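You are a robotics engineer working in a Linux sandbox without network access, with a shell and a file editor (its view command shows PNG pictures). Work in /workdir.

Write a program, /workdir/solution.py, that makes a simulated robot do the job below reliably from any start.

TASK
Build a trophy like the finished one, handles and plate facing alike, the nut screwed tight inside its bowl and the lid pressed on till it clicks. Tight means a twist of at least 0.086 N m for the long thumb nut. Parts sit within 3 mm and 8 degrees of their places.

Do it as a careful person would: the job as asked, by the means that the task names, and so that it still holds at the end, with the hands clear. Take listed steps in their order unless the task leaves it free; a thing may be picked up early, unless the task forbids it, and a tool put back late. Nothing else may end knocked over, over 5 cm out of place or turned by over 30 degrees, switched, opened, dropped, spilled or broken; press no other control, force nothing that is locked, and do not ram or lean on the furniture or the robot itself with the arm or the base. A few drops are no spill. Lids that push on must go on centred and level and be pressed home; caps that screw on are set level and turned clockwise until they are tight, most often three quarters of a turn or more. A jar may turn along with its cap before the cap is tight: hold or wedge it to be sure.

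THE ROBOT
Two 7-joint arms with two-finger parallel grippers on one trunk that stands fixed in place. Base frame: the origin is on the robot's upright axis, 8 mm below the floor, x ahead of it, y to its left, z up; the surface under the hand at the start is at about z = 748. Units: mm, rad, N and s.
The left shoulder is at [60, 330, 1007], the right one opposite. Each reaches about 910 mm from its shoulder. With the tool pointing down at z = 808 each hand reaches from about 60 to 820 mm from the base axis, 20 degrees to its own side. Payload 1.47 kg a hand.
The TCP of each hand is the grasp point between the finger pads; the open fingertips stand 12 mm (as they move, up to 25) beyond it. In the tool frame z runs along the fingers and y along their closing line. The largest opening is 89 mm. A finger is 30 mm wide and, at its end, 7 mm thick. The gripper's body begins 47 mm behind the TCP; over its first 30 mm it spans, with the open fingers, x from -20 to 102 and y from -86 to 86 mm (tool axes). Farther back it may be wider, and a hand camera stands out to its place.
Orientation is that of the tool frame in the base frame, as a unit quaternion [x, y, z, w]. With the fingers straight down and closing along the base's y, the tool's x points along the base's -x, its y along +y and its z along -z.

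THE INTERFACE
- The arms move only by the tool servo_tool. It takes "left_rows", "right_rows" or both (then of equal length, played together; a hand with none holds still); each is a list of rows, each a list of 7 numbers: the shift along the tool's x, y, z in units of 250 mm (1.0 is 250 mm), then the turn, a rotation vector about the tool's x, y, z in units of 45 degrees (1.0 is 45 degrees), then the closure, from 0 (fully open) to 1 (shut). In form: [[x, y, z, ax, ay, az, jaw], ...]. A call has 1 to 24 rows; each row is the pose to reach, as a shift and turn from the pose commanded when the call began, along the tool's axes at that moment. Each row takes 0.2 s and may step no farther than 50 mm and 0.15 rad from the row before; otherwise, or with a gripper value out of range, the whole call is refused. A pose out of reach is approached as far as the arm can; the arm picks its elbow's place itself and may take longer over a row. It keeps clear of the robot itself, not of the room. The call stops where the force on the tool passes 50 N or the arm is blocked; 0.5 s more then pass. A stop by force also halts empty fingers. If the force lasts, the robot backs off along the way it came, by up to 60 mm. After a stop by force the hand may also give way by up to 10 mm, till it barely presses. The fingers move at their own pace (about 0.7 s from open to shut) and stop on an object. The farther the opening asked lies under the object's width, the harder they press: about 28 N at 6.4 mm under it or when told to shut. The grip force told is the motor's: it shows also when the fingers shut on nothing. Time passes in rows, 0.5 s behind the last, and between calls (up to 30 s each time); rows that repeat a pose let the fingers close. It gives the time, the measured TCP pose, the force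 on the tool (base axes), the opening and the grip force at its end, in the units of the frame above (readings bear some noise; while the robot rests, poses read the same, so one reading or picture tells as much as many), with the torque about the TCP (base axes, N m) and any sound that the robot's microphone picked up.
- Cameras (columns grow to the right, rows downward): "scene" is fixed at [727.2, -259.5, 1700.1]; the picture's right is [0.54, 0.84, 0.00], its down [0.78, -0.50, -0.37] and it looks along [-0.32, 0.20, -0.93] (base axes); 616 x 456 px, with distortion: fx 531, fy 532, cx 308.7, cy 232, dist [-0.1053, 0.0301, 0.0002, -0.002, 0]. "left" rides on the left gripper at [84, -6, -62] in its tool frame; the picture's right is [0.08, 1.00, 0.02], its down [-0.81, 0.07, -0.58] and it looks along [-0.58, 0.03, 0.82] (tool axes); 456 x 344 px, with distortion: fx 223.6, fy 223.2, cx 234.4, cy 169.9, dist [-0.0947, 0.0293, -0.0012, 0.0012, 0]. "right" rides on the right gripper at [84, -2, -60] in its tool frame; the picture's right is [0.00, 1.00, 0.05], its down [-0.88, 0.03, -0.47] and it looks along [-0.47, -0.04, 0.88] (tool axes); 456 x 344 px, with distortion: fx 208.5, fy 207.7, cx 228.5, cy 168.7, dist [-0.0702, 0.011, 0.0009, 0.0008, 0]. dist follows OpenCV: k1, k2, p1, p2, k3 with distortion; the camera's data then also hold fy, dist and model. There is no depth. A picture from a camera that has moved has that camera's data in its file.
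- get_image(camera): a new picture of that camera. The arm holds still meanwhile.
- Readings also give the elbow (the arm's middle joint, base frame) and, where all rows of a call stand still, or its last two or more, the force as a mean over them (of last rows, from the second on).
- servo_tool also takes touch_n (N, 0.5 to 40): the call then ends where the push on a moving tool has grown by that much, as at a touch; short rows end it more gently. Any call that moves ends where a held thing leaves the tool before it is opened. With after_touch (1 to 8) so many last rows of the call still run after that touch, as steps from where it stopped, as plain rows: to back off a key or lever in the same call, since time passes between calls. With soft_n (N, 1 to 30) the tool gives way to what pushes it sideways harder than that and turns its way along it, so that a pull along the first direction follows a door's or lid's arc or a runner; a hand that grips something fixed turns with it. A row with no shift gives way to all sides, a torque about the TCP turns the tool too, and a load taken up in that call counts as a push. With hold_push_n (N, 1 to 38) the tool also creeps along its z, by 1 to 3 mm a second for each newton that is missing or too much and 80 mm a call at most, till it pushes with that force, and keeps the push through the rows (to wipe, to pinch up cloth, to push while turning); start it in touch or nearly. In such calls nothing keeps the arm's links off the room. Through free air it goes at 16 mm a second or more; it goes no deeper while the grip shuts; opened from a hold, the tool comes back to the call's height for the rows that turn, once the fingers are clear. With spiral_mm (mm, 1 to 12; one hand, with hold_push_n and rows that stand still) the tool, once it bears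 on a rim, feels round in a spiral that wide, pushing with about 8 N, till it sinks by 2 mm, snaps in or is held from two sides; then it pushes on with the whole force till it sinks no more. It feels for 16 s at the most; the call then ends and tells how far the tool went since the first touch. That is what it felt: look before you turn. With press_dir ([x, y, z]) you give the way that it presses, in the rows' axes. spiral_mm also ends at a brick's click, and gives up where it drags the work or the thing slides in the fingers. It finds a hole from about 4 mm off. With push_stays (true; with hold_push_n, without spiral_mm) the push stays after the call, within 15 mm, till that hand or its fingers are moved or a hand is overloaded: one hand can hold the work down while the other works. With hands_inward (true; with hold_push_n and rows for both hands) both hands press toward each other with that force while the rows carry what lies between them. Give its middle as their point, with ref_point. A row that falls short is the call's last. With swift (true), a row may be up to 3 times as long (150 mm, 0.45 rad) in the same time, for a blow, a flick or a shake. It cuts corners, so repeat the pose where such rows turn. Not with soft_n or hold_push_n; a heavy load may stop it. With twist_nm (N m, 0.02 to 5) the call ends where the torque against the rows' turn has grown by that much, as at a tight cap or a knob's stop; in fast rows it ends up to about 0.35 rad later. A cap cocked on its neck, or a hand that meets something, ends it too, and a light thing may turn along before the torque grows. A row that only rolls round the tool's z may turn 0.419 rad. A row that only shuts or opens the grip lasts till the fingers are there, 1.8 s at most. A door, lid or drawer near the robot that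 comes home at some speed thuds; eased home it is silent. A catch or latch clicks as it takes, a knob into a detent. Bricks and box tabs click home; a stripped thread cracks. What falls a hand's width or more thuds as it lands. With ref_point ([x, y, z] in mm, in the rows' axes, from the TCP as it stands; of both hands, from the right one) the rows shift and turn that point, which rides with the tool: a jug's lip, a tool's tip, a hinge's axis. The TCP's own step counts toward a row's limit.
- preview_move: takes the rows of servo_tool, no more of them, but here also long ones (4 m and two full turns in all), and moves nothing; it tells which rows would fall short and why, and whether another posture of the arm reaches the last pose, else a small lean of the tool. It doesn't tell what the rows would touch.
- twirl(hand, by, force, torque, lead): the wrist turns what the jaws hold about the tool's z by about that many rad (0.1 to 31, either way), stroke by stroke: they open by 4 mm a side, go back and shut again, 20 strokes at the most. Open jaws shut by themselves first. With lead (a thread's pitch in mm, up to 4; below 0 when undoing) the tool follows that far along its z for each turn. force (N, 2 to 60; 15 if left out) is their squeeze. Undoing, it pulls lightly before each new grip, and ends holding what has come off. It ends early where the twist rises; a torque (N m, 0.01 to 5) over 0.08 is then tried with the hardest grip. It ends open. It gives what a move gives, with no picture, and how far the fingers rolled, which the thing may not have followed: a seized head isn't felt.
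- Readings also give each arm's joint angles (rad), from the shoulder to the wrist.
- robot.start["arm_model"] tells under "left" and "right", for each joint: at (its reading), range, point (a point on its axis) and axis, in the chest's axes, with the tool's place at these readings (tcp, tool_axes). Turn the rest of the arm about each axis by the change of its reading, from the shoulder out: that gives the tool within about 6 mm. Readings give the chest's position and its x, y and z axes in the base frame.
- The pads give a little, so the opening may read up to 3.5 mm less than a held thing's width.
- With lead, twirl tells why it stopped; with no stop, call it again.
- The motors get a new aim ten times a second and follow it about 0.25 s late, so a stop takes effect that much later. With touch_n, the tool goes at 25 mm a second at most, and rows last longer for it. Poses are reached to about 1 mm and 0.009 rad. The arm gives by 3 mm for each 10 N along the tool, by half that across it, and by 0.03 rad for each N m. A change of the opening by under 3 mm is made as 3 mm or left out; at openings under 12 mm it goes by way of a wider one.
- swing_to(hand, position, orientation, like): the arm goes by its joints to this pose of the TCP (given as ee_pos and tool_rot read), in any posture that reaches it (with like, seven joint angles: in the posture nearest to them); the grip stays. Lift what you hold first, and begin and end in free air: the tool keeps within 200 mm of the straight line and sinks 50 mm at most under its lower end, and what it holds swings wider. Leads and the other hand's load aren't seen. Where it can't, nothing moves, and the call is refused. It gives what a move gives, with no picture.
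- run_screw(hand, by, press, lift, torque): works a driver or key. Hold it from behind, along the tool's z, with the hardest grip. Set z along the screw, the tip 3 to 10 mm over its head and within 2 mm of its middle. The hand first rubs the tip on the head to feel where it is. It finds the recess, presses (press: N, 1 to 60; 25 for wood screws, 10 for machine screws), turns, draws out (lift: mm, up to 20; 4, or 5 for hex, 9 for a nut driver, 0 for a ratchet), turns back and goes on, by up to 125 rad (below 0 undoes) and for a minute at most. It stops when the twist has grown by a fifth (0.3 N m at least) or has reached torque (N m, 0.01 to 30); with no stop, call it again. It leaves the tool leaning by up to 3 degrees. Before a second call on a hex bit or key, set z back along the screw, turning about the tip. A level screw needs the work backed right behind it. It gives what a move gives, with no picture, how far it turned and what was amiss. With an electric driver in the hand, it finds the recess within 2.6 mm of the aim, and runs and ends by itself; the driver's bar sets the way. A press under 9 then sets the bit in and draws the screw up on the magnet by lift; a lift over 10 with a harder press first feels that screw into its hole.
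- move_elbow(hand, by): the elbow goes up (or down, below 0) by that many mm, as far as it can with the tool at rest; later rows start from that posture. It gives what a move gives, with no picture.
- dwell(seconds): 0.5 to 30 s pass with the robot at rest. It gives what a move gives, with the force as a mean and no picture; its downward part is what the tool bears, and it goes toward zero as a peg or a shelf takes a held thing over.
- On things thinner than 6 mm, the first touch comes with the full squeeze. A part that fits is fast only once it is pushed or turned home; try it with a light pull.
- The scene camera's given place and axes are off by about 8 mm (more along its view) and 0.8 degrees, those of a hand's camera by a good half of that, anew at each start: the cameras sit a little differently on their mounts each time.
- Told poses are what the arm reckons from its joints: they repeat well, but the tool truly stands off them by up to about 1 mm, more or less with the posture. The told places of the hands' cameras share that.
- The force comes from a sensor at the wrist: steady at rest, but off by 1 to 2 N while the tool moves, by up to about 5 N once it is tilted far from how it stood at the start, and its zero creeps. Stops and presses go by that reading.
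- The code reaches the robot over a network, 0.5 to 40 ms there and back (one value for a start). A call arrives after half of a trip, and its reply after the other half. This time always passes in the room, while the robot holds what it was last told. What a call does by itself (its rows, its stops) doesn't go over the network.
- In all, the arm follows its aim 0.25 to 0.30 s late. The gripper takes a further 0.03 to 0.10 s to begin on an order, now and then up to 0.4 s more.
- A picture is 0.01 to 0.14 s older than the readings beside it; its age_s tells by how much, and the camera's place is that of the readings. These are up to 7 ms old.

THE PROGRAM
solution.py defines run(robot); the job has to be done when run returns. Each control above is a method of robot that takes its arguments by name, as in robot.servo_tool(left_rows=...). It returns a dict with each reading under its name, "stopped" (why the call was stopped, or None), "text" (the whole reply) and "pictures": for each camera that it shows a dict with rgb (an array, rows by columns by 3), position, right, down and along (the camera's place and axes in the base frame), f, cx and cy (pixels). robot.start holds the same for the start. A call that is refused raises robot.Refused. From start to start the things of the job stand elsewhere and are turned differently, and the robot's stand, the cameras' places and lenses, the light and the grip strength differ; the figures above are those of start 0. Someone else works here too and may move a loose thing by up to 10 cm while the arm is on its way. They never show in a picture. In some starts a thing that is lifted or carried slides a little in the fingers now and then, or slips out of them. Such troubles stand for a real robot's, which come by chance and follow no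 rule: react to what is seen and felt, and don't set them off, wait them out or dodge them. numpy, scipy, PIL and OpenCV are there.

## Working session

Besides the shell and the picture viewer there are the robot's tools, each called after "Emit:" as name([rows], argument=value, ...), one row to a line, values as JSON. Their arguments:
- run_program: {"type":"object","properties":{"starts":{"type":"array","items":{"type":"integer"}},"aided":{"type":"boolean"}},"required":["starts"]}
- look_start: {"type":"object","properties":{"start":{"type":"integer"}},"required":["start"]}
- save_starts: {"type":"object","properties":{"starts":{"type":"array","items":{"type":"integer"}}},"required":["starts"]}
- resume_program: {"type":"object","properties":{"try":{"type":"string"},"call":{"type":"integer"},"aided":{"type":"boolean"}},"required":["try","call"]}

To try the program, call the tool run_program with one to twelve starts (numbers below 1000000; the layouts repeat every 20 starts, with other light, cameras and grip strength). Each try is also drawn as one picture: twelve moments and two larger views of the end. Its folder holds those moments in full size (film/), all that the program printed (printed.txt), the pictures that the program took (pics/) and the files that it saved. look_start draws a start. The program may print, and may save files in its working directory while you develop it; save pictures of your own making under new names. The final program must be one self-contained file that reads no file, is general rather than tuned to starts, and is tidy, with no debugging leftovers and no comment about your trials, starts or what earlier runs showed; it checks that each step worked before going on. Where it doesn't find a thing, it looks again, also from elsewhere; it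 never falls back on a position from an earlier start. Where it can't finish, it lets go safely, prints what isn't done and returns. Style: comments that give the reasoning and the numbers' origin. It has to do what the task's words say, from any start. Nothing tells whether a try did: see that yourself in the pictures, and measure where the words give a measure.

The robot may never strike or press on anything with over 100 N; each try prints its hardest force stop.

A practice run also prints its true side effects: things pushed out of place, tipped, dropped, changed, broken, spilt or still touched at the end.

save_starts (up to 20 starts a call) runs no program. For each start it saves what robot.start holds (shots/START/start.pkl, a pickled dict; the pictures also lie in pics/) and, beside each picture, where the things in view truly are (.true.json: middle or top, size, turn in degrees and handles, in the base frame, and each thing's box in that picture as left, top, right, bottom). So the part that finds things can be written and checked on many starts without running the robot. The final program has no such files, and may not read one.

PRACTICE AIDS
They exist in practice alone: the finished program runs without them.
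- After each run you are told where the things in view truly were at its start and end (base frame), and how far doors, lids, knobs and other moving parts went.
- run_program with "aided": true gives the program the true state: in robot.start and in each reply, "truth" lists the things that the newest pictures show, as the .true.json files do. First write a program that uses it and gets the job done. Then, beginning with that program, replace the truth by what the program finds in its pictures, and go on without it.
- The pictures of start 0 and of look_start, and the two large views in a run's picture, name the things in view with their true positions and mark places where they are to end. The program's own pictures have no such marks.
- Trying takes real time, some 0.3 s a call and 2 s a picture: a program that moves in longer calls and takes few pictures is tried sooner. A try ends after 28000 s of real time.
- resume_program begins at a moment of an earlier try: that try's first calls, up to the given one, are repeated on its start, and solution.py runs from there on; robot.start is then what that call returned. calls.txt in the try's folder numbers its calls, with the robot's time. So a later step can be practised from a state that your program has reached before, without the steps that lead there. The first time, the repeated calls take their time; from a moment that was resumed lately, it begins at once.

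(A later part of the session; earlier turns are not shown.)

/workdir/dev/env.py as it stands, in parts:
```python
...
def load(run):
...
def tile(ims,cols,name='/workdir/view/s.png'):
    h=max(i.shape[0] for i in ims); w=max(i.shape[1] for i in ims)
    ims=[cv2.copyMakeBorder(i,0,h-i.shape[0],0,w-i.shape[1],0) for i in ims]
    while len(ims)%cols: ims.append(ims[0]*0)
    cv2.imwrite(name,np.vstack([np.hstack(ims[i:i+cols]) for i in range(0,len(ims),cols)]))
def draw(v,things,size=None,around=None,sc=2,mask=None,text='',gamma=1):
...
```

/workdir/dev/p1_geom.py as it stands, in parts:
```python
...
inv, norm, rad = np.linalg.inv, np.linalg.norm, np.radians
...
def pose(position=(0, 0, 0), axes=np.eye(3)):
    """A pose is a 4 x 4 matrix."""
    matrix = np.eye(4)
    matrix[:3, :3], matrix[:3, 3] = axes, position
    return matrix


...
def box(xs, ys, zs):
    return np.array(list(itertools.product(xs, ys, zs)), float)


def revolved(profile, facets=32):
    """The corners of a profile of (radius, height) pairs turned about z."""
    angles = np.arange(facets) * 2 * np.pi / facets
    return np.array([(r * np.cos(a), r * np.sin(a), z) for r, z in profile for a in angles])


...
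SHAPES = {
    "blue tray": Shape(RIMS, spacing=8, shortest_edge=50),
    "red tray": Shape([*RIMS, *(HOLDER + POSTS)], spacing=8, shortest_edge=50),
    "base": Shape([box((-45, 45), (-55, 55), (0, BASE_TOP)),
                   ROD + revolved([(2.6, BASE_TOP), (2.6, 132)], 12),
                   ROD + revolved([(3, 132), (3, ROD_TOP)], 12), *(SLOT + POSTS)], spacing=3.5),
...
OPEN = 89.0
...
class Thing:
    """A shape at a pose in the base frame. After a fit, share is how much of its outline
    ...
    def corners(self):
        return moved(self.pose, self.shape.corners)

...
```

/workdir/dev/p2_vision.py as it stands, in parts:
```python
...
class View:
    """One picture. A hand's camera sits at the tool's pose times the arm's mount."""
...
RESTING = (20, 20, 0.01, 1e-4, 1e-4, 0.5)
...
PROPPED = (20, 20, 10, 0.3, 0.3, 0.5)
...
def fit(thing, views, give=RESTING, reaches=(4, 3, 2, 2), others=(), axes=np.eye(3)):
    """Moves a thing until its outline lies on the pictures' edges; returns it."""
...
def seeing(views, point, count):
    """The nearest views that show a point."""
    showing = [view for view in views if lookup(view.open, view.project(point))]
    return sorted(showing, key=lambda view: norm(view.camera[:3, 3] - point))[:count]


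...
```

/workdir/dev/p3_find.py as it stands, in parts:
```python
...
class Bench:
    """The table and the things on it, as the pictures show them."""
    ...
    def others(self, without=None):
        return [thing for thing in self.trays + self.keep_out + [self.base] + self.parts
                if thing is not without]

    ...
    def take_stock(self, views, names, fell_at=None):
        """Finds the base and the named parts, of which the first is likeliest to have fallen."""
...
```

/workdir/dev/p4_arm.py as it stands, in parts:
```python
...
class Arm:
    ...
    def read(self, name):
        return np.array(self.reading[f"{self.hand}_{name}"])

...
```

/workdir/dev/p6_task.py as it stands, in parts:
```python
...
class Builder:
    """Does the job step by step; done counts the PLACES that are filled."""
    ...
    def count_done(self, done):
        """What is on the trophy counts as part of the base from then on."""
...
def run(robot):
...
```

```bash
cd /workdir && cat dev/p5_plan.py; sed -n 270,518p dev/p6_task.py
```

```text
# ---------------------------------------------------------------- choosing a grip

# Each part's width between the pads, and how far above its foot the fingertips stay. The
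# column is held high so that the palm ends above the rod, the stem by its middle bead,
# the nut by what stands out of the bowl, and the lid by its star.
GRIPS = {"plate": (3, 19), "plinth": (54, 3), "collar": (41.5, 0.8), "column": (31.5, 31),
         "stem": (21, 11), "bowl": (58, 20), "nut": (16, 27), "lid": (7, 35), "base": (6, 129)}
# For parts that lie: the width, and the points of the axis that the pads may close on. The
# plate is then held by its ends, the stem by its top, and the lid by two points of its star.
SIDE_GRIPS = {"nut": (16, (28, 11, -6)), "column": (31.5, (28, 14)), "stem": (24, (23,)),
              "plate": (61, (26, 14, 0, -12)), "lid": (33, (49,))}
SLIDE = 10.0               # how far a part may slide down in the fingers unseen
HOVER = 70.0               # a part is looked at from this far above its grip, and lifted so far

# hold: the tool's pose in the part's frame; width: the part's between the pads; twin: a turn
# that leaves the part as it is; opening: the jaws' before they shut.
Grip = collections.namedtuple("Grip", "hold width")
Stance = collections.namedtuple("Stance", "merit twin opening posture")
Move = collections.namedtuple("Move", "merit arm hold width opening twin postures")


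def grips(part, at):
    """The ways to hold a part that rests at a pose."""
    up = at[2, :3]
    if up[2] > 0.9 and part.name == "plate":             # by its faces, or by its ends
        return [*top_grips(*GRIPS["plate"], (0, 180)), *top_grips(61, 20, (90, 270))]
    if up[2] > 0.9 and part.name == "base":
        return list(top_grips(*GRIPS["base"], (0, 180), pose(ROD)))
    if up[2] > 0.9:
        return list(top_grips(*GRIPS[part.name]))
    if up[2] < -0.9 and part.name == "plate":
        return list(top_grips(61, 20, (90, 270), part.half_turn(Y)))
    if up[2] < -0.9 and part.name == "stem":             # its wide foot is uppermost
        return list(top_grips(33, 12, frame=part.half_turn(Y)))
    if up[2] > -0.9 and part.name in SIDE_GRIPS:
        return [grip for grip in side_grips(part, up, *SIDE_GRIPS[part.name]) if holds(part, grip)]
    return []


def top_grips(width, height, yaws=(0,), frame=pose()):
    """Tilted by 35 degrees, the hand lets the rod pass between its body and its camera.
    On a low part the fingers' lower corners then do the holding, just off the floor."""
    corner = min(height, 2)
    for yaw, tilt in itertools.product(rad(yaws), rad((0, 18, 35, -15))):
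        slope = abs(np.sin(tilt))
        inset = min(15, max(height - corner, 1.1) / (slope + 1e-6))
        yield Grip(frame @ tool_pose(max(height, corner + inset * slope) * Z, yaw, tilt)
                   @ pose((np.sign(tilt) * (15 - inset), 0, -fingertip(width))), width)


def side_grips(part, up, width, heights):
    """Grips on a lying part that the hand can keep as it stands the part up. The pads reach
    6 mm beyond their point, toward the foot and downward, where the floor allows."""
    floor = (part.shape.corners @ up).min() + (0 if part.name == "plate" else 2)
    for height, side, tilt in itertools.product(heights, (1, -1), rad((90, 75, 60, 40))):
        hand = tool_pose(height * Z, heading(-side * up), side * tilt)
        slope, _, steepness = up @ hand[:3, :3] * (-side, 0, -1)
        drop = height * up[2] - floor
        if drop < 3 and abs(slope) > 0.1:                # the pads' round corners would miss it
            continue
        inset = min(24, drop / max(2 * slope, 1e-6))
        depth = min(6, (drop - max(inset * slope, (inset - 30) * slope)) / max(steepness, 0.1))
        yield Grip(hand @ pose((side * (inset - 15), 0, depth - fingertip(width))), width)
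    if part.name in ("nut", "column", "plate"):
        # Hemmed in, it can still be lifted out by foot and top; a rod's stand above a tray's rim.
        across = unit(np.cross(Z, up))
        along, thin = np.cross(up, across), part.name == "plate"
        length = np.ptp(part.shape.corners @ along)
        level = floor + (0 if thin else 9.5) + fingertip(length) - part.shape.middle @ up
        asides = (0, 9, -9, 17, -17, 24, -24) if thin else (0, 9, -9)
        for side, aside in itertools.product((1, -1), asides):
            position = part.shape.middle + level * up + aside * across
            yield Grip(pose(position, np.c_[-side * across, side * along, -up]), length)


def holds(part, grip):
    """Whether what comes between the pads is as wide as the grip expects."""
    x, y, z = moved(inv(grip.hold), part.shape.skin).T
    y = y[(abs(x) < 15) & (z < fingertip(grip.width))]
    return len(y) > 0 and abs(np.ptp(y) - grip.width) < 1.5


def twins(name, at):
    """The turns about its own z that leave a standing part as it is."""
    if abs(at[2, 2]) < 0.9 or name == "plate":
        return [pose()]
    return [turn(angle * Z) for angle in np.arange(0, 6.28, PERIOD.get(name, rad(7.5)))]


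def stances(bench, arms, part, at, grip, rise, plays):
    """For each arm that can, its roomiest way to hold a part at a pose and rise from there,
    with the jaws wider than the part by one of the plays."""
    if moved(at @ grip.hold, np.vstack(HAND))[:, 2].min() < bench.table + 12:    # over pencils
        return {}
    points, clutter = (cloud[norm((cloud - at[:3, 3])[:, :2], axis=1) < reach]
                       for cloud, reach in ((bench.obstacles(part), 400), (bench.clutter, 80)))
    floor = moved(at, part.shape.corners)[:, 2].min()
    points[points[:, 2] < floor + 1.5] -= 6 * Z          # the tips may come near to the floor
    options, best = [], {}
    for twin, play in itertools.product(twins(part.name, at), plays):
        tool, opening = at @ twin @ grip.hold, max(grip.width + play, 14)   # jaws shun under 12
        gap = min(room(tool, points, opening, grip.width), play / 2 if len(plays) > 1 else 8)
        if gap > 1:                                      # clutter may be a mere shadow
            gap += np.clip(room(tool, clutter, opening, grip.width), -2, 2)
            options.append((gap, twin, opening, tool))
    options.sort(key=lambda option: -option[0])
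    for arm in arms:
        for merit, twin, opening, tool in options:
            if arm in best and best[arm].merit > merit - 0.3:
                break
            above = arm.posture(raised(tool, rise))
            if above is not None and arm.reaches(tool):
                # The wrist's roll and the elbow should stay well inside their ranges.
                merit -= max(abs(above[6]) - 2, 0) + 4 * max(abs(above[3] - 1.6) - 0.6, 0)
                if arm not in best or merit > best[arm].merit:
                    best[arm] = Stance(merit, twin, opening, above)
    return best


def moves(bench, arms, part, start, lift, goal, rise):
    """The ways for one hand to lift a part and lower it to a goal, the best first."""
    found = []
    for grip in grips(part, start):
        takes = stances(bench, arms, part, start, grip, lift, (16, 7))
        puts = stances(bench, list(takes), part, goal, grip, rise, (8,)) if takes else {}
        for arm, put in puts.items():
            take, tilt = takes[arm], np.arcsin((start @ grip.hold)[2, 0])
            found.append(Move(take.merit + put.merit - max(3 * tilt, -8 * tilt), arm,
                              take.twin @ grip.hold, grip.width, take.opening,
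                              put.twin @ inv(take.twin), (take.posture, put.posture)))
    return sorted(found, key=lambda move: -move.merit)


def bare_spots(bench, arms, part):
    """The four best spots to put a part down on: roomy, and in easy reach."""
    spots, roominess = bench.bare[:, :3], bench.bare[:, 3] - part.shape.radius
    reach = np.max([norm((spots - arm.points[0])[:, :2], axis=1) for arm in arms], 0)
    merit = np.minimum(roominess, 20) - np.maximum(reach - 600, 0) / 5
    for _ in range(4):
        spot = spots[merit.argmax()]
        merit[norm(spots - spot, axis=1) < 60] = -np.inf
        yield spot


def relay_plan(bench, arms, part, goal, rise):
    """A move to a pose on a bare spot, if possible one from where another move gets to the
    goal; or None. A part is better stood up there, except for the slender nut. One that is
    upside down gets only as far as lying."""
    leans = [turn(rad(FALLEN[part.name][0])) if part.pose[2, 2] < -0.9 else pose()]
    if not part.upright:
        leans.insert(part.name != "nut", part.pose)
    makeshift = None
    for spot, lean in itertools.product(bare_spots(bench, arms, part), leans):
        plans = []
        for yaw in np.arange(0, 2 * np.pi / len(twins(part.name, lean)), rad(45)):
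            rest = pose(spot) @ turn(yaw * Z) @ grounded(part.shape, lean)
            for first in moves(bench, arms, part, part.pose, HOVER, rest, HOVER)[:1]:
                makeshift = makeshift or (first, rest)
                plans += [(first.merit + second.merit, first, rest)
                          for second in moves(bench, arms, part, rest, HOVER, goal, rise)[:1]]
        if plans:
            return max(plans, key=lambda plan: plan[0])[1:]
    return makeshift


def offers(bench, giver, plate):
    """A plate that lies flat or upside down can only be lifted by its ends, and can't be stood
    up so. These are the moves that hold it out to the other hand, and its poses there."""
    for grip in grips(plate, plate.pose):
        # The pads must be on the middle of its ends to bear the turn, and leave its top free.
        aside = moved(inv(grip.hold), plate.shape.middle)[0]
        if grip.width < 50 or abs(aside) > 10 or grip.hold[2, 2] < -0.1:
            continue
        takes = stances(bench, [giver], plate, plate.pose, grip, HOVER, (16, 7))
        for take, roll in itertools.product(takes.values(), (0, np.pi)):
            level = tool_pose((450, 0, CRUISE), -giver.side * np.pi / 2, np.pi / 2) @ turn(roll * Z)
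            offered = level @ inv(grip.hold)
            if offered[2, 2] > -0.1 and giver.reaches(level):
                yield Move(take.merit, giver, *grip, take.opening, pose(),
                           (take.posture, giver.posture(level))), offered


def handing_plan(bench, arms, plate):
    """The giving hand's move and where it ends, and the same for the taking hand; or None."""
    found = [offer for giver in arms for offer in offers(bench, giver, plate)]
    for give, offered in sorted(found, key=lambda offer: -offer[0].merit):
        taker = arms[give.arm is arms[0]]
        for spot, yaw, side in itertools.product(bare_spots(bench, arms, plate),
                                                 rad((0, 45, -45, 90, -90)), (0, 180)):
            grip = next(top_grips(*GRIPS["plate"], (side,)))
            at, rest = offered @ grip.hold, pose(spot) @ turn((yaw + rad(side)) * Z)
            if at[0, 0] > 0 and taker.reaches(at, backed(at)):
                for put in stances(bench, [taker], plate, rest, grip, HOVER, (8,)).values():
                    postures = taker.posture(at), put.posture
                    return give, offered, Move(put.merit, taker, *grip, 24, pose(), postures), rest
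    return None


def roomiest_shift(bench, thing, shifts):
    """The shift along the floor that leaves a thing most room, and the gaps on the way."""
    points, clutter = (cloud[norm(cloud - thing.pose[:3, 3], axis=1) < 160]
                       for cloud in (bench.obstacles(thing), bench.clutter - 10 * Z))
    gaps = np.array([[thing.distance(points - share * shift).min(initial=30)
                      for share in np.linspace(0, 1, 6)] for shift in shifts])
    run_over = np.array([(thing.distance(clutter - shift) < 0).sum() for shift in shifts])
    best = (gaps[:, -1] + 3 * gaps.min(1) - run_over / 20).argmax()
    return shifts[best], gaps[best]


def sliding_plan(bench, arms, part):
    """For a hemmed-in part: an arm, the tool's pose in the part's frame that puts a corner
    of the shut fingers into its hole, and a shift that gains room; or None."""
    shift, gaps = roomiest_shift(bench, part, revolved([(15, 0), (25, 0)], 16))
    if gaps[0] > 12 or gaps[-1] < gaps[0] + 4:
        return None
    points, top = bench.obstacles(part), 2 * part.middle - part.pose[:3, 3]
    for slack, side, arm in itertools.product(rad((0, 45, -45, 90, -90, 135, -135)), (1, -1), arms):
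        # Leaning both ways points one corner of the fingertips straight down.
        at = (tool_pose(top, heading(-shift) + slack, rad(35))
              @ turn(side * rad(28) * X) @ pose((15, -7 * side, -fingertip(0))))
        ends = at, pose(shift) @ at, raised(at, HOVER)
        if all(room(end, points, 0, 0) > 2 for end in ends) and arm.reaches(*ends):
            return arm, inv(part.pose) @ at, shift
    return None


def carrying_way(bench, part, move, end):
    """The lowest way to a pose on which the hand and the part pass over everything."""
    arm, points = move.arm, bench.obstacles(part)
    # Going as the joints would keeps each of them inside its range.
    arc = [arm.forward(angles)[0] for angles in np.linspace(*move.postures, 16)[1:-1]]
    lowest = max(arm.aim[2, 3], end[2, 3])
    for height in lowest + np.arange(0, 250, 25):
        level = [raised(at, height - at[2, 3]) for at in [arm.aim] + arc]
        if all(room(at, points, move.opening, move.opening) > 12
               and Thing(part.name, at @ inv(move.hold)).distance(points).min() > 10 + SLIDE
               for at in level):
            return (arm.climb(arm.aim, height)[1:] + [arm.within_reach(at) for at in level[1:]]
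                    + arm.climb(end, height)[::-1])
    raise Setback("there is no free way")


            trace("CAUGHT", touch - lowest, arm.aim[2, 3] - lowest)
            if arm.aim[2, 3] > touch - 1.5 and arm.lower(touch - 5, 1.5):
                # A shallow fit can't be told by its height, but by its hold from the side.
                if touch < highest and (not shallow or arm.heard_click or arm.hemmed_in()):
                    return True
                arm.push_down(5, [arm.aim] * 3, spiral_mm=4)
                trace("spiral", arm.reading["text"].split("first touch:")[-1][:22].strip())
                if arm.aim[2, 3] > touch - 2:
                    break
        return False

    def mount(self, part, move, place):
        """Puts the held part on the trophy. Returns it as it is then seen there, or None."""
        arm = move.arm
        self.thread(part, move, place)
        from_above = arm.aim[2, 2] < -0.8
        if part.name == "lid" and from_above:
            self.press_lid(arm)
        clear = self.bench.table + entry_height(part.name) + ABOVE + move.hold[2, 3]
        self.let_go(move, clear - arm.aim[2, 3])
        if part.name == "plate" or not from_above:       # this camera would see it badly
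            return self.on_trophy(part.name, place)
        arm.set_jaws(self.widest(arm.aim, arm.opening))
        return self.on_trophy(part.name, place, arm.view())

    def press_lid(self, arm):
        """Presses no harder than it takes; such catches need up to about 35 N."""
        for force in (12, 20, 28, 38):
            arm.push_down(force, [arm.aim] * 8)
            if self.clicked:
                trace("SNAP", force)
                return
        arm.heard_click = arm.stuck()          # it may hold without having been heard
        if not self.clicked:
            raise Setback("the lid didn't click")

    def straighten(self, part, seat):
        """Turns a part on the rod to face the right way, and returns whether it did. Of the
        8 degrees allowed, most are kept for the nut, which may turn the stack along."""
        off = skew(part, seat)
        if abs(off) < rad(2.5):
            return False
        goal = part.pose @ turn(-off * Z)
        found = moves(self.bench, self.arms, part, part.pose, HOVER, goal, HOVER)
        if not found and abs(off) > rad(6):
            raise Setback(f"no hand can turn the {part.name} straight")
        for move in found[:1]:
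            self.grasp(part, move, HOVER)
            straight = part.pose @ turn(-skew(part, seat) * Z) @ inv(part.pose) @ move.arm.aim
            move.arm.follow([straight], 2)
            self.let_go(move, HOVER)
        return bool(found)

    def tighten(self, nut, place):
        """Screws the nut down from above, and feels whether it has reached the bowl's floor."""
        base, grip = self.bench.base, grips(nut, nut.pose)[0]
        options = stances(self.bench, self.arms, nut, nut.pose, grip, 25, (16,))
        if not options:
            raise Setback("no hand reaches the nut from above")
        arm = max(options, key=lambda arm: options[arm].merit)
        hold = options[arm].twin @ grip.hold
        self.go(arm, arm.within_reach(raised(nut.pose @ hold, 45)))
        self.find_base(arm.view(), nut)
        home = base.pose @ place @ hold
        gap = self.gap_under_nut(arm, home)
        arm.set_jaws(grip.width + 18)
        arm.lower(home[2, 3] + gap, 4)
        self.shut_on(nut, arm, grip.width)
        arm.push_down(4, [arm.aim] * 5)        # so that the thread catches
        stiff = arm.twirl(max(gap, 0) + 1.5, TIGHT)
        trace("twirled", arm.reading["stopped"], (arm.tool - home)[:3, 3])
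        home[:3, :3] = tool_pose(0, heading(arm.aim[:3, 0]))[:3, :3]      # the wrist has rolled
        gap = self.gap_under_nut(arm, home)
        if stiff and gap > NUT_TRAVEL / 2:
            arm.set_jaws(grip.width + 18)
            arm.lower(home[2, 3] + gap, 4)
            arm.twirl(min(gap - NUT_TRAVEL, 0) - 0.5, 2 * TIGHT)
            arm.set_jaws(grip.width + 18)
            raise Setback("the nut jammed on its thread")
        if not stiff:
            raise Setback("the nut isn't tight yet")

    @staticmethod
    def gap_under_nut(arm, home):
        """Touches the nut's top with shut fingers; home is the grip on a nut that is down."""
        top = raised(home, SHAPES["nut"].corners[:, 2].max() - GRIPS["nut"][1])
        above = raised(top, NUT_TRAVEL + 8)
        arm.follow([above], 10)
        arm.set_jaws(0)
        arm.lower(top[2, 3] - 5, 1.5)
        gap = arm.aim[2, 3] - top[2, 3] + fingertip(GRIPS["nut"][0]) - fingertip(0)
        trace("gap", gap)
        arm.follow([above], 10)
        return gap

    def slide_clear(self, part, arm, hook, shift):
        """Drags a flat part out of a tray's corner with a fingertip's corner in its hole."""
        above = raised(part.pose @ hook, HOVER)
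        self.go(arm, above, self.widest(above, 0))
        self.confirm(part, [arm.view()])
        at, arm.opening = part.pose @ hook, 0
        arm.follow([arm.aim, raised(at, 40)])
        arm.lower(at[2, 3] - 6, 2.5)
        trace("hook", (arm.tool - at)[:3, 3])
        if -5.5 < arm.aim[2, 3] - at[2, 3] < 3:                # a hole takes 2 mm of the corner
            arm.push_down(5, between(arm.aim, pose(shift) @ arm.aim, 2))
        arm.follow([raised(arm.aim, HOVER)], 20)
        self.find_again(part, arm, shift / 2)
        trace("SLID", shift, part, *self.bench.trays)

    def hand_over(self, part, views, give, offered, take, rest):
        """One hand holds the part out, and the other takes it by its top and stands it up."""
        giver, taker, at = give.arm, take.arm, offered @ take.hold
        trace("HAND OVER", giver.hand, give.merit, offered[2, 2], (offered @ give.hold)[2, 0], rest[:3, 3])
        self.pick(part, give, HOVER, views)
        giver.follow(carrying_way(self.bench, part, give, offered @ give.hold), 30)
        empty = taker
        try:
            taker.travel(backed(at), take.opening)
            taker.follow([backed(at, 20)], 20)
            taker.follow([at], 4, touch_n=LIGHT)
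            self.shut_on(part, taker, take.width)
            self.held, empty = (part, take, rest, HOVER), giver
            giver.set_jaws(OPEN)
        finally:
            empty.follow([backed(empty.aim)], 20)
            empty.park()
        self.set_down(part, take, rest, HOVER)

    def make_ready(self, part, goal, rise, views):
        """Gets a part that no one move can mount to a better spot, or the right way up."""
        scene = self.bench, self.arms, part
        if part.name in ("collar", "plinth") and (plan := sliding_plan(*scene)):
            self.slide_clear(part, *plan)
        elif part.name == "plate" and (plan := handing_plan(*scene)):
            self.hand_over(part, views, *plan)
        elif plan := relay_plan(*scene, goal, rise):
            move, rest = plan
            trace("RELAY", rest[:3, 3], move.arm.hand)
            self.pick(part, move, HOVER, views)
            self.set_down(part, move, rest @ move.twin, HOVER)
            if not part.upright and part.name != "nut":  # it may have settled some other way
                self.bench.forget(part.name)
        else:
            self.lose(part, "can't be gripped where it is")

    def bring_base_near(self):
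        """Where no hand would get over the finished top with 10 mm to spare, takes the base
        by its rod and moves it 35 mm nearer, barely off the table."""
        base = self.bench.base
        top = moved(base.pose, ROD + 220 * Z)
        arm = min(self.arms, key=lambda arm: norm(arm.points[0] - top))
        inward = unit((arm.points[0] - top) * (X + Y))
        if arm.posture(tool_pose(top - 10 * inward, heading(-inward))) is not None:
            return
        shifts = revolved([(35, 0)], 24)
        shift, gaps = roomiest_shift(self.bench, base, shifts[shifts @ inward > 22])
        rest = pose(shift) @ base.pose
        found = moves(self.bench, [arm], base, base.pose, 30, rest, 30)
        trace("NEARER", shift, gaps, len(found))
        if found and gaps[-1] > 2:
            self.grasp(base, found[0], 30)
            down = pose(shift) @ arm.aim       # its 9 N draw the arm down by 3 of the 7 mm
            for at in (raised(arm.aim, 7), raised(down, 7), down):
                arm.servo(between(arm.aim, at, 2))
            base.pose = rest
            self.let_go(found[0], 30)
            self.find_again(base, arm, 0)

    def fetch(self, parts, place, lift):
        """Mounts whichever of these like parts is easiest to take, and returns it as it is
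        then seen. Where one move can't do that, it only gets a part to a better spot."""
        bench, name, views = self.bench, parts[0].name, []
        if name == "plate" or (name == "nut" and not parts[0].upright):
            views = self.inspect(parts[0])
        goal, rise = bench.base.pose @ place, entry_height(name) - place[2, 3] + ABOVE
        plans = [(move, part) for part in parts
                 for move in moves(bench, self.arms, part, part.pose, lift, goal, rise)[:1]]
        if not plans:
            self.make_ready(parts[0], goal, rise, views)
            return None
        move, part = max(plans, key=lambda plan: plan[0].merit)
        trace("MOVE", part, move.arm.hand, move.merit, np.degrees(np.arcsin(move.hold[2, 0])), move.opening)
        self.pick(part, move, lift, views)
        bench.parts = [other for other in bench.parts if other is not part]
        return self.mount(part, move, place)

    def advance(self):
        """Takes one step toward getting the next part onto the trophy."""
        name, place = PLACES[self.done]
        loose = raised(place, NUT_TRAVEL if name == "nut" else 0)
        if not self.arrived and not (self.bench and self.bench.named(name)):
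            self.survey()
        if self.arrived or not self.bench.named(name):
            self.arrived = False
            part = self.on_trophy(name, loose) or self.on_trophy(name, place)
        else:
            if name not in ("nut", "lid"):     # till then the rod's tip stands free
                self.bring_base_near()
            part = self.fetch(self.bench.named(name), loose, HOVER)
        if part is None:
            return
        self.arrived, seat = True, self.bench.base.pose @ place
        if name == "lid" and not self.clicked:
            self.fetch([part], place, ABOVE)
        elif not (name in ("plinth", "bowl") and self.straighten(part, seat)):
            if name == "nut":
                self.tighten(part, place)
            self.count_done(self.done + 1)

    def free_hands(self):
        """After a setback: puts back what is still held, and lifts the hands clear."""
        if self.held:
            part, move, rest, lift = self.held
            arm = move.arm
            self.bench.forget(part.name)
            with contextlib.suppress(Setback):
                if arm.width > 1 and not arm.stuck():
                    back = move._replace(postures=(arm.read("joint angles"), move.postures[0]))
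                    self.set_down(part, back, rest, lift)
            if self.held and arm.width > 1:    # it is fast, or the way back is barred
                arm.lower(self.bench.table, 4)
                self.let_go(move, HOVER)
            self.held, self.last_held = None, arm.aim @ inv(move.hold)
        for arm in self.arms:
            if arm.opening == 0 and arm.width > 1:       # still shut on something that rests
                arm.set_jaws(min(arm.width + 12, OPEN))
            if arm.aim[2, 3] < CRUISE - 15:
                arm.follow(arm.climb(arm.aim, CRUISE))


def run(robot):
    builder, tries = Builder(robot), collections.Counter()
    while builder.done < len(PLACES) and tries[builder.done] < TRIES:
        tries[builder.done] += 1
        try:
            builder.advance()
        except Setback as setback:
            print(f"Setback with the {PLACES[builder.done][0]}: {setback}")
            trace("SETBACK", setback)
            with contextlib.suppress(Setback):
                builder.free_hands()
    for arm in builder.arms:
        with contextlib.suppress(Setback):
            arm.park()
    if builder.done < len(PLACES):
        print("Not done, still to be fitted:", ", ".join(name for name, _ in PLACES[builder.done:]))
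    else:
        print("The trophy is built: the nut is tight and the lid has clicked.")
```

```bash
cd /workdir && export OMP_NUM_THREADS=1 OPENBLAS_NUM_THREADS=1; cat >> dev/env.py <<'EOF'
def final_pics(run):
    P=[]
    for f in sorted(glob.glob(f'/workdir/runs/{run}/pics/*.png'))[3:]:
        d=json.load(open(f[:-4]+'.json')); d['file']=f; d['cam']=f.split('_')[-1][:-4]; P.append(d)
    return P
def final_view(B,p,width=89):
    p.setdefault('rgb',cv2.imread(p['file'])[:,:,::-1].copy()); return View(p,[a for a in B.arms if a.hand==p['cam']][0],width)
def final_builder(run):
    "a Builder from a final-build run's first survey (needs save_starts of that start)"
    class R: start=pickle.load(open(f'/workdir/shots/{run.split("start")[1]}/start.pkl','rb'))
    B=Builder(R); P=final_pics(run); V=[final_view(B,p) for p in P[:12]]
    F=[View(dict(Q[0],rgb=np.uint8(np.mean([p['rgb'] for p in Q],0))),a,OPEN) for a,Q in zip(B.arms,(P[:6],P[6:12]))]
    B.bench=Bench(F,V); B.views=V; return B,P
EOF
cat > dev/t47.py <<'EOF'
exec(open('/workdir/dev/env.py').read())
def trace(*a): pass
B,P=final_builder('038_start217'); b=B.bench
B.count_done(8)
V=[final_view(B,p) for p in P[54:66]]
b.take_stock(V,['lid'],fell_at=np.array([490,-430,800.]))
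lid=b.parts[0]; print(lid.middle,lid.support,lid.pose[:3,:3])
ims=[]
A=lid.middle+box((-45,45),(-45,45),(0,))
for v in seeing(V,lid.middle,4): ims.append(draw(v,[lid],size=320,around=A))
v1,v2=final_view(B,P[66]),final_view(B,P[67],49)
for v in (v1,v2):
    ims.append(draw(v,[lid],size=320,around=A))
    probe=fit(Thing('lid',lid.pose),[v],RESTING,(8,6,4,3,2),b.others(lid)); print(probe.middle,probe.share,probe.support)
    ims.append(draw(v,[probe],size=320,around=A)); lid.pose=fit(probe,[v]).pose if v is v1 else lid.pose
tile(ims,4)
VV=seeing(V,lid.middle,6)+[v1,v2]
free=fit(Thing('lid',lid.pose),VV,PROPPED,(8,6,6,4,4,3,3,2,2)); print('free',free.middle,free.share,free.support,free.pose[:3,:3], free.corners[:,2].min()-b.table)
tile([draw(v,[free],size=320,around=A) for v in VV],4,'/workdir/view/s2.png')
EOF
python3 dev/t47.py
```

```text
[ 521.17 -472.81  761.5 ] 0.41020580362759257 [[-0.01  0.42  0.91]
 [ 1.    0.    0.01]
 [-0.    0.91 -0.42]]
[ 519.26 -472.96  761.5 ] 0.5589120710678561 0.5301204213602015
[ 519.88 -472.99  761.5 ] 0.2817529619110771 0.27002816955820175
free [ 521.05 -472.93  763.46] 0.4998942116686925 0.5032367681659722 [[-0.14  0.39  0.91]
 [ 0.94  0.33  0.01]
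 [-0.3   0.86 -0.41]] 2.3648581947572893
```

View /workdir/view/s.png

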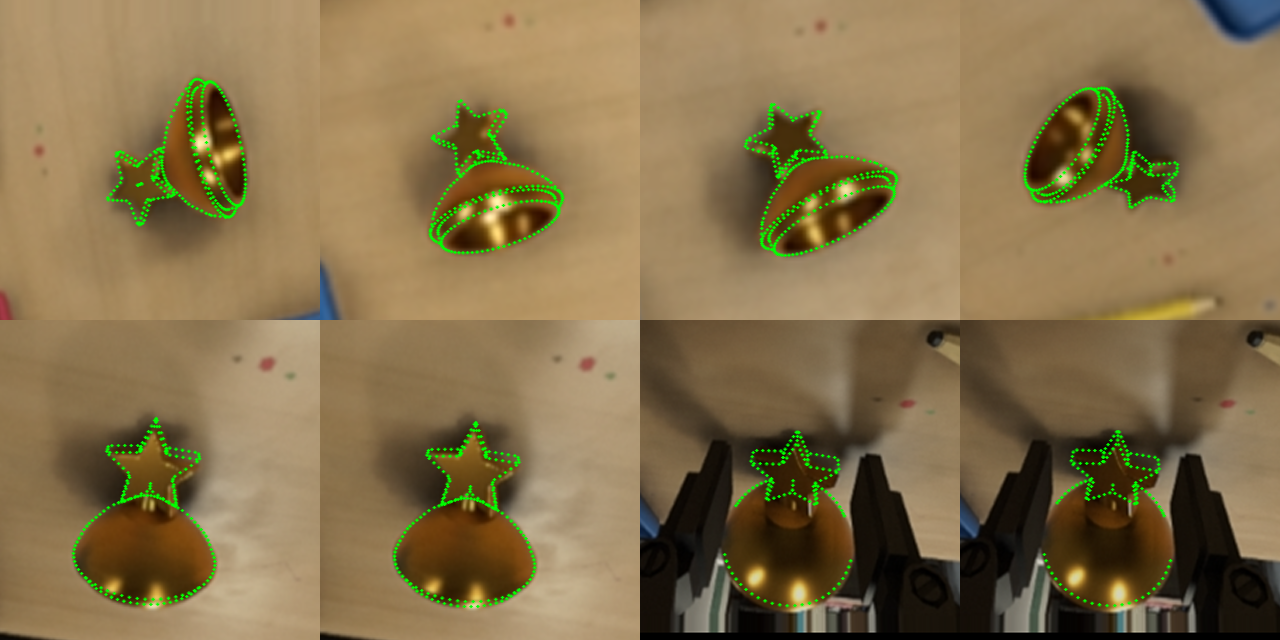

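```bash
cd /workdir && export OMP_NUM_THREADS=1 OPENBLAS_NUM_THREADS=1; cat > dev/t48.py <<'EOF'
"stable resting poses of the parts"
exec(open('/workdir/dev/env.py').read())
from scipy.ndimage import minimum_filter
def fine(name):
    C=SHAPES[name].corners
    round_=[p for p in SHAPES[name].pieces if len(p)>16]; R=np.vstack(round_)
    prof={(round(float(np.hypot(*p[:2])),2),round(float(p[2]),2)) for p in R}
    return np.vstack([C,revolved(prof,360)])
for name,coms in (('lid',(18,24,30)),('bowl',(12,16,20)),('stem',(9,11))):
    C=fine(name)
    for cz in coms:
        lean,roll=np.meshgrid(rad(np.arange(0,181,1.)),rad(np.arange(-90,90,1.)),indexing='ij')
        up=np.stack([np.sin(lean)*np.sin(roll),np.sin(lean)*np.cos(roll),np.cos(lean)],-1)
        h=cz*up[...,2]-np.array([(u@C.T).min(1) for u in up])
        m=(h<=minimum_filter(h,7,mode=('nearest','wrap'))+1e-9)
        out={(int(i),abs(int(j)-90) if 0<i<180 and name!='stem' else 0,round(float(h[i,j]),1)) for i,j in zip(*np.nonzero(m))}
        print(name,cz,sorted(out)[:14])
EOF
python3 dev/t48.py; grep -n "FALLEN" dev/p*.py; sed -n 1,60p dev/p1_geom.py; ls dev/f_*; cat dev/f_droponce.py; cat dev/f_plateonly.py; cat dev/mkresume.py; grep -l "lid" runs/*/trace.txt | xargs grep -h "RELAY\|MOVE <lid" | grep -i "lid" | awk '{print}' | tail -5
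```

```text
lid 18 [(0, 0, 18.0), (57, 0, 31.2), (57, 1, 31.2), (57, 2, 31.2), (57, 3, 31.2), (57, 4, 31.2), (57, 5, 31.2), (57, 6, 31.2), (57, 7, 31.2), (57, 8, 31.2), (57, 9, 31.2), (57, 10, 31.2), (57, 11, 31.2), (57, 12, 31.2)]
lid 24 [(0, 0, 24.0), (105, 69, 22.8), (105, 70, 22.8), (105, 71, 22.8), (105, 72, 22.8), (105, 84, 22.8), (105, 85, 22.8), (105, 86, 22.8), (105, 87, 22.8), (105, 88, 22.8), (105, 89, 22.8), (105, 90, 22.8), (114, 0, 18.5), (114, 1, 18.5)]
lid 30 [(0, 0, 30.0), (105, 70, 21.3), (105, 71, 21.3), (105, 72, 21.3), (105, 84, 21.3), (105, 85, 21.3), (105, 86, 21.3), (106, 90, 21.2), (114, 0, 16.1), (114, 1, 16.1), (114, 2, 16.1), (114, 3, 16.1), (114, 4, 16.1), (114, 5, 16.1)]
bowl 12 [(0, 0, 12.0), (180, 0, 24.0)]
bowl 16 [(0, 0, 16.0), (40, 0, 19.4), (40, 1, 19.4), (40, 2, 19.4), (40, 3, 19.4), (40, 4, 19.4), (40, 5, 19.4), (40, 6, 19.4), (40, 7, 19.4), (40, 8, 19.4), (40, 9, 19.4), (40, 10, 19.4), (40, 11, 19.4), (40, 12, 19.4)]
bowl 20 [(0, 0, 20.0), (31, 73, 22.8), (31, 74, 22.8), (32, 69, 22.8), (40, 0, 22.4), (40, 1, 22.4), (40, 2, 22.4), (40, 3, 22.4), (40, 4, 22.4), (40, 5, 22.4), (40, 6, 22.4), (40, 7, 22.4), (40, 8, 22.4), (40, 9, 22.4)]
stem 9 [(0, 0, 9.0), (101, 0, 14.7), (180, 0, 15.0)]
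stem 11 [(0, 0, 11.0), (101, 0, 14.4), (180, 0, 13.0)]
dev/p1_geom.py:222:FALLEN = {"nut": [90 * Y], "column": [90 * Y], "stem": [104 * Y, 180 * Y],
dev/p1_geom.py:235:    for lean in [0 * X] + (FALLEN.get(name, []) if fallen else []):
dev/p5_plan.py:149:    leans = [turn(rad(FALLEN[part.name][0])) if part.pose[2, 2] < -0.9 else pose()]
"""Builds the trophy: plate, plinth, collar, column, collar, stem, bowl, nut, lid.

Everything is found by fitting the outlines of known shapes to the edges in the hand
cameras' pictures, because polished metal has no steady colour. Each part is looked at
again before it is gripped, in the hand, and in its place. Units: mm, rad, N.
"""
import collections
import contextlib
import copy
import functools
import itertools

import cv2
import numpy as np
from scipy.ndimage import gaussian_filter1d
from scipy.spatial import ConvexHull
from scipy.spatial.transform import Rotation

# ------------------------------------------------------------------------- poses

inv, norm, rad = np.linalg.inv, np.linalg.norm, np.radians
X, Y, Z = np.eye(3)


def pose(position=(0, 0, 0), axes=np.eye(3)):
    """A pose is a 4 x 4 matrix."""
    matrix = np.eye(4)
    matrix[:3, :3], matrix[:3, 3] = axes, position
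    return matrix


def turn(vector):
    return pose(axes=cv2.Rodrigues(np.asarray(vector, float))[0])


def turn_of(matrix):
    return Rotation.from_matrix(matrix[:3, :3]).as_rotvec()


def moved(matrix, points):
    return np.asarray(points) @ matrix[:3, :3].T + matrix[:3, 3]


def unit(vectors):
    return vectors / np.maximum(norm(vectors, axis=-1, keepdims=True), 1e-9)


def heading(vector):
    return np.arctan2(vector[1], vector[0])


def wrapped(angle, period=2 * np.pi):
    return (angle + period / 2) % period - period / 2


# ------------------------------------------------------------------------ shapes

class Shape:
    """A rigid body made of convex pieces, with rings (the rims of holes) drawn on it."""

dev/f_dropall.py
dev/f_droponce.py
dev/f_plateonly.py
dev/f_slide.py

# ---- fault injection: drop some parts once on their way
_thread0=Builder.thread; _D=dict(rng=None,seen=set())
def _thread(self,part,move,place):
    if _D['rng'] is None: _D['rng']=np.random.default_rng(int(self.bench.table*1000))
    rng=_D['rng']; first=self.done not in _D['seen']; _D['seen'].add(self.done)
    if not first or rng.uniform()>dict(plate=1,lid=1,column=.8,stem=.8,plinth=.5,collar=.2,bowl=.3,nut=.3)[part.name]: return _thread0(self,part,move,place)
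    arm=move.arm; entry=entry_height(part.name)-place[2,3]
    way=carrying_way(self.bench,part,move,raised(self.bench.base.pose@place@move.twin@move.hold,entry+ABOVE))
    poses=[at for ends in zip([arm.aim]+way,way) for at in between(*ends,30)]
    k=int(rng.uniform(0,1)**2*len(poses)*0.9); arm.follow(poses[:k+1],30); arm.opening=max(move.width+4,12)
    trace('DROP',part.name,k,len(poses),(arm.aim@inv(move.hold))[2,3]-self.bench.table)
    arm.follow(poses[k:k+2],30); arm.set_jaws(0); raise Setback('dropped')
Builder.thread=_thread

def _run(robot):
    B=Builder(robot)
    for _ in range(7):
        try: B.advance()
        except Setback as e:
            trace('SETBACK',e); print(e); B.free_hands()
        if B.done: print('PLATE DONE'); break
"mkresume.py START [done]: appends a shim so that a dev build can be resumed"
import pickle,sys,json
m=pickle.load(open(f'/workdir/shots/{int(sys.argv[1])%20}/start.pkl','rb'))['arm_model']
print(f'''
def _run(robot):
    robot.start.setdefault('arm_model',{json.loads(json.dumps(m,default=lambda a:a.tolist()))!r})
    robot.start['pictures']={{h:robot.get_image(camera=h)['pictures'][h] for h in ('left','right')}}
    B=Builder(robot); B.survey(); B.count_done({sys.argv[2] if len(sys.argv)>2 else 0}); d=B.done
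    T=[t for s in _DEV['shots'] for t in s['truth'] if NAMES.get(t['name'])==PLACES[d][0]]; B.last_held=pose(T[0]['centre']); B.bench.forget(PLACES[d][0])
    for _ in range(7):
        try: B.advance()
        except Setback as e:
            trace('SETBACK',e); print(e); B.free_hands()
        if B.done>d: print('DONE'); break
''')
718 #67 MOVE <lid 0.73 [ 533.5 -318.   767.7] y79 t0 E[ 0.5 -0.  -1.3] t0 dy1> right 20.00 0.00 23
810 #66 MOVE <lid 0.59 [ 531.9 -254.7  776.6] y-95 t0 E[-0.1 -0.7 -2.4] t0 dy-0> right 20.00 0.00 23
631 #50 MOVE <lid 0.57 [ 465.1 -423.9  778. ] y-158 t0 E[-0.9  0.1  0. ] t0 dy1> right 19.16 0.00 23
668 #51 MOVE <lid 0.58 [ 528.5 -352.6  778.9] y-63 t0 E[ 0.5  1.4 -0.1] t0 dy-1> right 20.00 0.00 23
837 #76 MOVE <lid 0.69 [ 531.4 -254.3  764.1] y85 t0 E[-0.6 -0.3 -0.9] t0 dy0> right 20.00 0.00 23
```

```bash
cd /workdir && export OMP_NUM_THREADS=1 OPENBLAS_NUM_THREADS=1; cat dev/rep.py | head -20; cat dev/tr.sh; grep -h -A14 "DROP lid" runs/022_start86/trace.txt | cut -c1-200 | head -40; cat dev/p4_arm.py | sed -n 95,255p
```

```text
def rep(f,a,b):
    import glob
    f=glob.glob('/workdir/dev/'+f+'*.py')[0]; s=open(f).read(); assert s.count(a)==1,(s.count(a),a); open(f,'w').write(s.replace(a,b))
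def between_marks(f,a,b,new):
    import glob
    f=glob.glob('/workdir/dev/'+f+'*.py')[0]; s=open(f).read(); i=s.index(a); j=s.index(b,i+1) if b else len(s); open(f,'w').write(s[:i]+new+s[j:])
#!/bin/sh
# tr.sh RUN : compact trace
grep -v '^    \.' /workdir/runs/$1/trace.txt | grep -vE ' (stock|base before|expected) ' | sed -E 's/ \[ *-?[0-9.]+ +-?[0-9.]+ +[0-9]{3}\.[0-9 ]\] y-?[0-9]+//g; s/ +/ /g; s/\[ /[/g; s/ t0//g' | cut -c1-${2:-170}
1070 #111 DROP lid 2 24 129.50
    . 1071.7 r [ 526.6 -354.4  943.9] e[0.1 0.2 0. ] r2 F[ 0.1 -0.3 -0.4] w12.0 q[-0.   0.  -0.   2.1 -0.   1.  -2.1]  ['heard: thud']
    . 1072.6 r [ 527.  -354.5  944.3] e[0.5 0.1 0.4] r2 F[-0.3 -0.4 -0.2] w0.0 q[-0.   0.  -0.   2.1 -0.   1.  -2.1]  
1073 #111 SETBACK dropped
    . 1074.0 r [ 526.2 -354.3 1049.5] e[-0.3  0.3 -0.5] r2 F[-0.9 -0.2 -0.3] w0.0 q[-0.  -0.  -0.   1.9 -0.   1.3 -2.1]  
    . 1077.1 r [ 299.7 -519.2 1099.8] e[-0.3  0.8 -0.2] r4 F[-0.1 -0.3  0.1] w0.0 q[-0.6 -0.6 -0.   2.2 -0.   1.5 -0.1]  
    . 1078.6 r [ 300.1 -519.7 1100.1] e[0.1 0.3 0.1] r5 F[-0.6 -0.5 -0.5] w88.8 q[-0.6 -0.6 -0.   2.2 -0.   1.5 -0.1]  
    . 1080.1 l [ 420.1  439.7 1050. ] e[ 0.1 -0.3  0. ] r5 F[0.4 0.1 1.2] w88.8 q[-0.4 -0.6  0.   2.4  0.2  1.  -0.7]  
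    . 1081.8 l [ 419.6  219.7 1050.2] e[-0.4 -0.3  0.2] r5 F[0.1 0.3 1.2] w88.8 q[ 0.3 -0.6  0.   2.5 -0.1  1.   0.2]  
    . 1083.4 l [ 420.    -0.4 1049.8] e[-0.  -0.4 -0.2] r3 F[0.1 0.2 1.2] w88.8 q[ 0.8 -0.2  0.   2.1 -0.2  1.   0.8]  
    . 1086.5 l [ 539.7   90.  1049.8] e[-0.3  0.  -0.2] r3 F[-0.2 -0.1  1. ] w88.8 q[ 0.5  0.2 -0.   1.6  0.   1.4 -1.3]  
    . 1088.9 l [ 499.7  170.1 1050.5] e[-0.3  0.1  0.5] r6 F[-0.1  0.   0.8] w88.8 q[ 0.4 -0.  -0.   1.8  0.   1.3 -2.7]  
    . 1094.3 l [ 539.9  300.3 1050.1] e[-0.1  0.3  0.1] r7 F[-0.1  0.1  0.9] w88.8 q[ 0.2  0.  -0.1  1.8  0.   1.3  1.5]  
    . 1096.8 l [ 299.4  519.7 1099.7] e[-0.6 -0.3 -0.3] r2 F[0.  0.  0.9] w88.8 q[-0.6 -0.6 -0.   2.2 -0.   1.5 -0.1]  
    . 1098.3 r [ 420.1 -439.7 1050.3] e[0.1 0.3 0.3] r5 F[ 0.1 -0.5 -0.1] w88.8 q[-0.4 -0.6 -0.   2.4  0.2  1.  -0.7]  
        for point, axis, change in zip(self.points, self.axes, angles - self.model_angles):
            points.append(moved(chain, point))
            axes.append(chain[:3, :3] @ axis)
            joint = turn(axis * change)
            joint[:3, 3] = point - joint[:3, :3] @ point
            chain = chain @ joint
        return chain @ self.model_tool, np.array(points), np.array(axes)

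    def posture(self, at):
        """Joint angles for a pose, elbow up and 0.2 rad inside their ranges, or None."""
        wrist, shoulder = moved(at, -247 * Z), self.points[0]
        # The arm is 725 mm long up to the wrist, which must also clear the other shoulder.
        if norm(wrist - shoulder) > 725 or norm(wrist[:2] - shoulder[:2] * (1, -1)) < 220:
            return None
        bearing = heading(wrist - shoulder)
        roll = wrapped(heading(at[:3, 1]) + np.pi / 2 - bearing)
        angles = np.array([bearing * self.axes[0, 2], 0, 0, 1.9, 0, 1.2, self.side * roll])
        freedom = np.array([1, 1, 0.15, 1, 1, 1, 1])   # the third joint would lower the elbow
        for _ in range(25):
            tool, points, axes = self.forward(angles)
            error = np.r_[(at - tool)[:3, 3] / 300, turn_of(at @ inv(tool))]
            if abs(error).max() < 2e-3:
                return angles
            effect = np.c_[np.cross(axes, tool[:3, 3] - points) / 300, axes].T * freedom
            damped = effect @ effect.T + 1e-3 * np.eye(6)
            step = freedom * (effect.T @ np.linalg.solve(damped, error))
            angles = np.clip(angles + step / max(1, abs(step).max() / 0.4),
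                             self.ranges[:, 0] + 0.2, self.ranges[:, 1] - 0.2)
        return None

    def reaches(self, *poses):
        """Whether the joints allow these poses, and the robot hasn't balked at the like."""
        return not any(norm((at - other)[:2, 3]) < 80 and norm(turn_of(inv(at) @ other)) < 0.25
                       for at in poses for other in self.shunned
                       ) and all(self.posture(at) is not None for at in poses)

    def within_reach(self, at):
        """The pose, drawn toward the shoulder as far as it must be."""
        inward = unit((self.points[0] - at[:3, 3]) * (X + Y))
        for pull in range(0, 300, 15):
            if self.posture(pose(pull * inward) @ at) is not None:
                return pose(pull * inward) @ at
        return at

    def climb(self, at, height):
        """The way up from a pose to a height."""
        rise = max(height - at[2, 3], 0)
        return [at] + [self.within_reach(step) for step in between(at, raised(at, rise), 40)]

    def command(self, control, **arguments):
        """Calls one of the robot's controls. Returns why it stopped early, or no words."""
        try:
            self.reading = control(**arguments)
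        except self.robot.Refused as refusal:
            raise Setback(refusal) from refusal
        self.heard_click |= "heard: snap" in self.reading["text"]
        return self.reading["stopped"] or ""

    def servo(self, poses, **options):
        """One call with a row for each pose. Returns whether a touch ended it."""
        start = self.aim
        rows = np.array([[*change[:3, 3] / 250, *turn_of(change) / rad(45), 1 - self.opening / OPEN]
                         for change in inv(start) @ np.array(poses)]).tolist()
        stopped = self.command(self.robot.servo_tool, **{f"{self.hand}_rows": rows}, **options)
        trace_call(self, poses[-1], options)
        if "row's line" in stopped:            # after a touch the aim stays on the line
            way = unit((poses[-1] - start)[:3, 3])
            self.aim = pose(way * (way @ (self.tool - start)[:3, 3])) @ start
            return True
        self.aim = self.tool if stopped or "hold_push_n" in options else poses[-1]
        if stopped and ("hold_push_n" not in options or "left the tool" in stopped):
            raise Setback(stopped)
        return False

    def follow(self, way, step=40.0, **options):
        """Moves through the poses, step mm a row. Returns whether a touch ended the move."""
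        for _ in range(3):
            poses = [at for ends in zip([self.aim] + way, way) for at in between(*ends, step)]
            if any(self.servo(poses[k:k + 20], **options) for k in range(0, len(poses), 20)):
                return True
            error = inv(self.aim) @ self.tool
            if norm(error[:3, 3]) < 2.5 and norm(turn_of(error)) < 0.025:
                return False
            self.aim, way = self.tool, way[-1:]       # a push leaves the true aim elsewhere
        self.shunned += way
        raise Setback("the arm fell short of its aim")

    def lower(self, height, step):
        """Goes down to a height, or till it bears on something: a mere brush doesn't last."""
        before = np.inf
        while before - self.aim[2, 3] > 1:
            before = self.aim[2, 3]
            if not self.follow([raised(self.aim, height - before)], step, touch_n=LIGHT):
                return False
        return True

    def hemmed_in(self):
        """Whether the held part, eased off what it bears on, meets something at its side."""
        eased = raised(self.aim, 1.5)
        self.follow([eased])
        met = self.follow([eased @ pose(5 * Y)], 0.5, touch_n=2.5)     # 4 N tip the trophy
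        trace("sideways", met, (self.tool - eased)[:3, 3], self.read("ft_force"))
        self.follow([eased])
        return met

    def stuck(self):
        """Whether the held part resists a pull that is too light to lift the 9 N trophy."""
        self.follow([self.aim])                # ends any push
        return self.follow([raised(self.aim, 10)], 1, touch_n=4)

    def set_jaws(self, opening):
        self.opening = opening
        self.servo([self.aim])

    def push_down(self, force, poses, **options):
        self.servo(poses, hold_push_n=force, press_dir=(-self.aim[2, :3]).tolist(), **options)

    def twirl(self, turns, torque):
        """Turns a nut of 1 mm pitch clockwise, or back below 0. Returns whether its twist
        rose to the torque."""
        way, left = float(np.sign(turns)), abs(float(turns)) * 2 * np.pi
        for _ in range(5):                     # a call gets through about three turns
            stopped = self.command(self.robot.twirl, hand=self.hand, by=way * min(left, 30),
                                   force=20, torque=torque, lead=way)
            trace_call(self, self.aim, {})
            self.aim, self.opening = self.tool, self.width
            left -= abs(self.reading["fingers rolled"])
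            if stopped or left < 0.5:
                break
        return "torque asked for" in stopped

    def swing(self, at):
        angles = self.posture(at)
        self.shunned.append(at)                # unless it gets there
        stopped = self.command(
            self.robot.swing_to, hand=self.hand, position=at[:3, 3].tolist(),
            orientation=Rotation.from_matrix(at[:3, :3]).as_quat().tolist(),
            like=(self.read("joint angles") if angles is None else angles).tolist())
        trace_call(self, at, {})
        if stopped:
            self.aim = self.tool
            raise Setback(stopped)
        self.aim = self.shunned.pop()

    def travel(self, at, opening=OPEN):
        """Takes the empty hand up, over everything, and down to a pose."""
        if self.aim[2, 3] < CRUISE - 15:
            self.follow(self.climb(self.aim, CRUISE)[1:])
        descent = self.climb(at, CRUISE)[::-1]
        self.swing(descent[0])
        if opening != self.opening or at[2, 3] < CRUISE:
            self.opening = opening
            self.follow(descent)

    def park(self):
        """Out to its own side, where the other arm never comes."""
        parked = tool_pose((300, self.side * 520, 1100), self.side * 0.6)
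        if not np.allclose(self.aim, parked):
            self.travel(parked)
```

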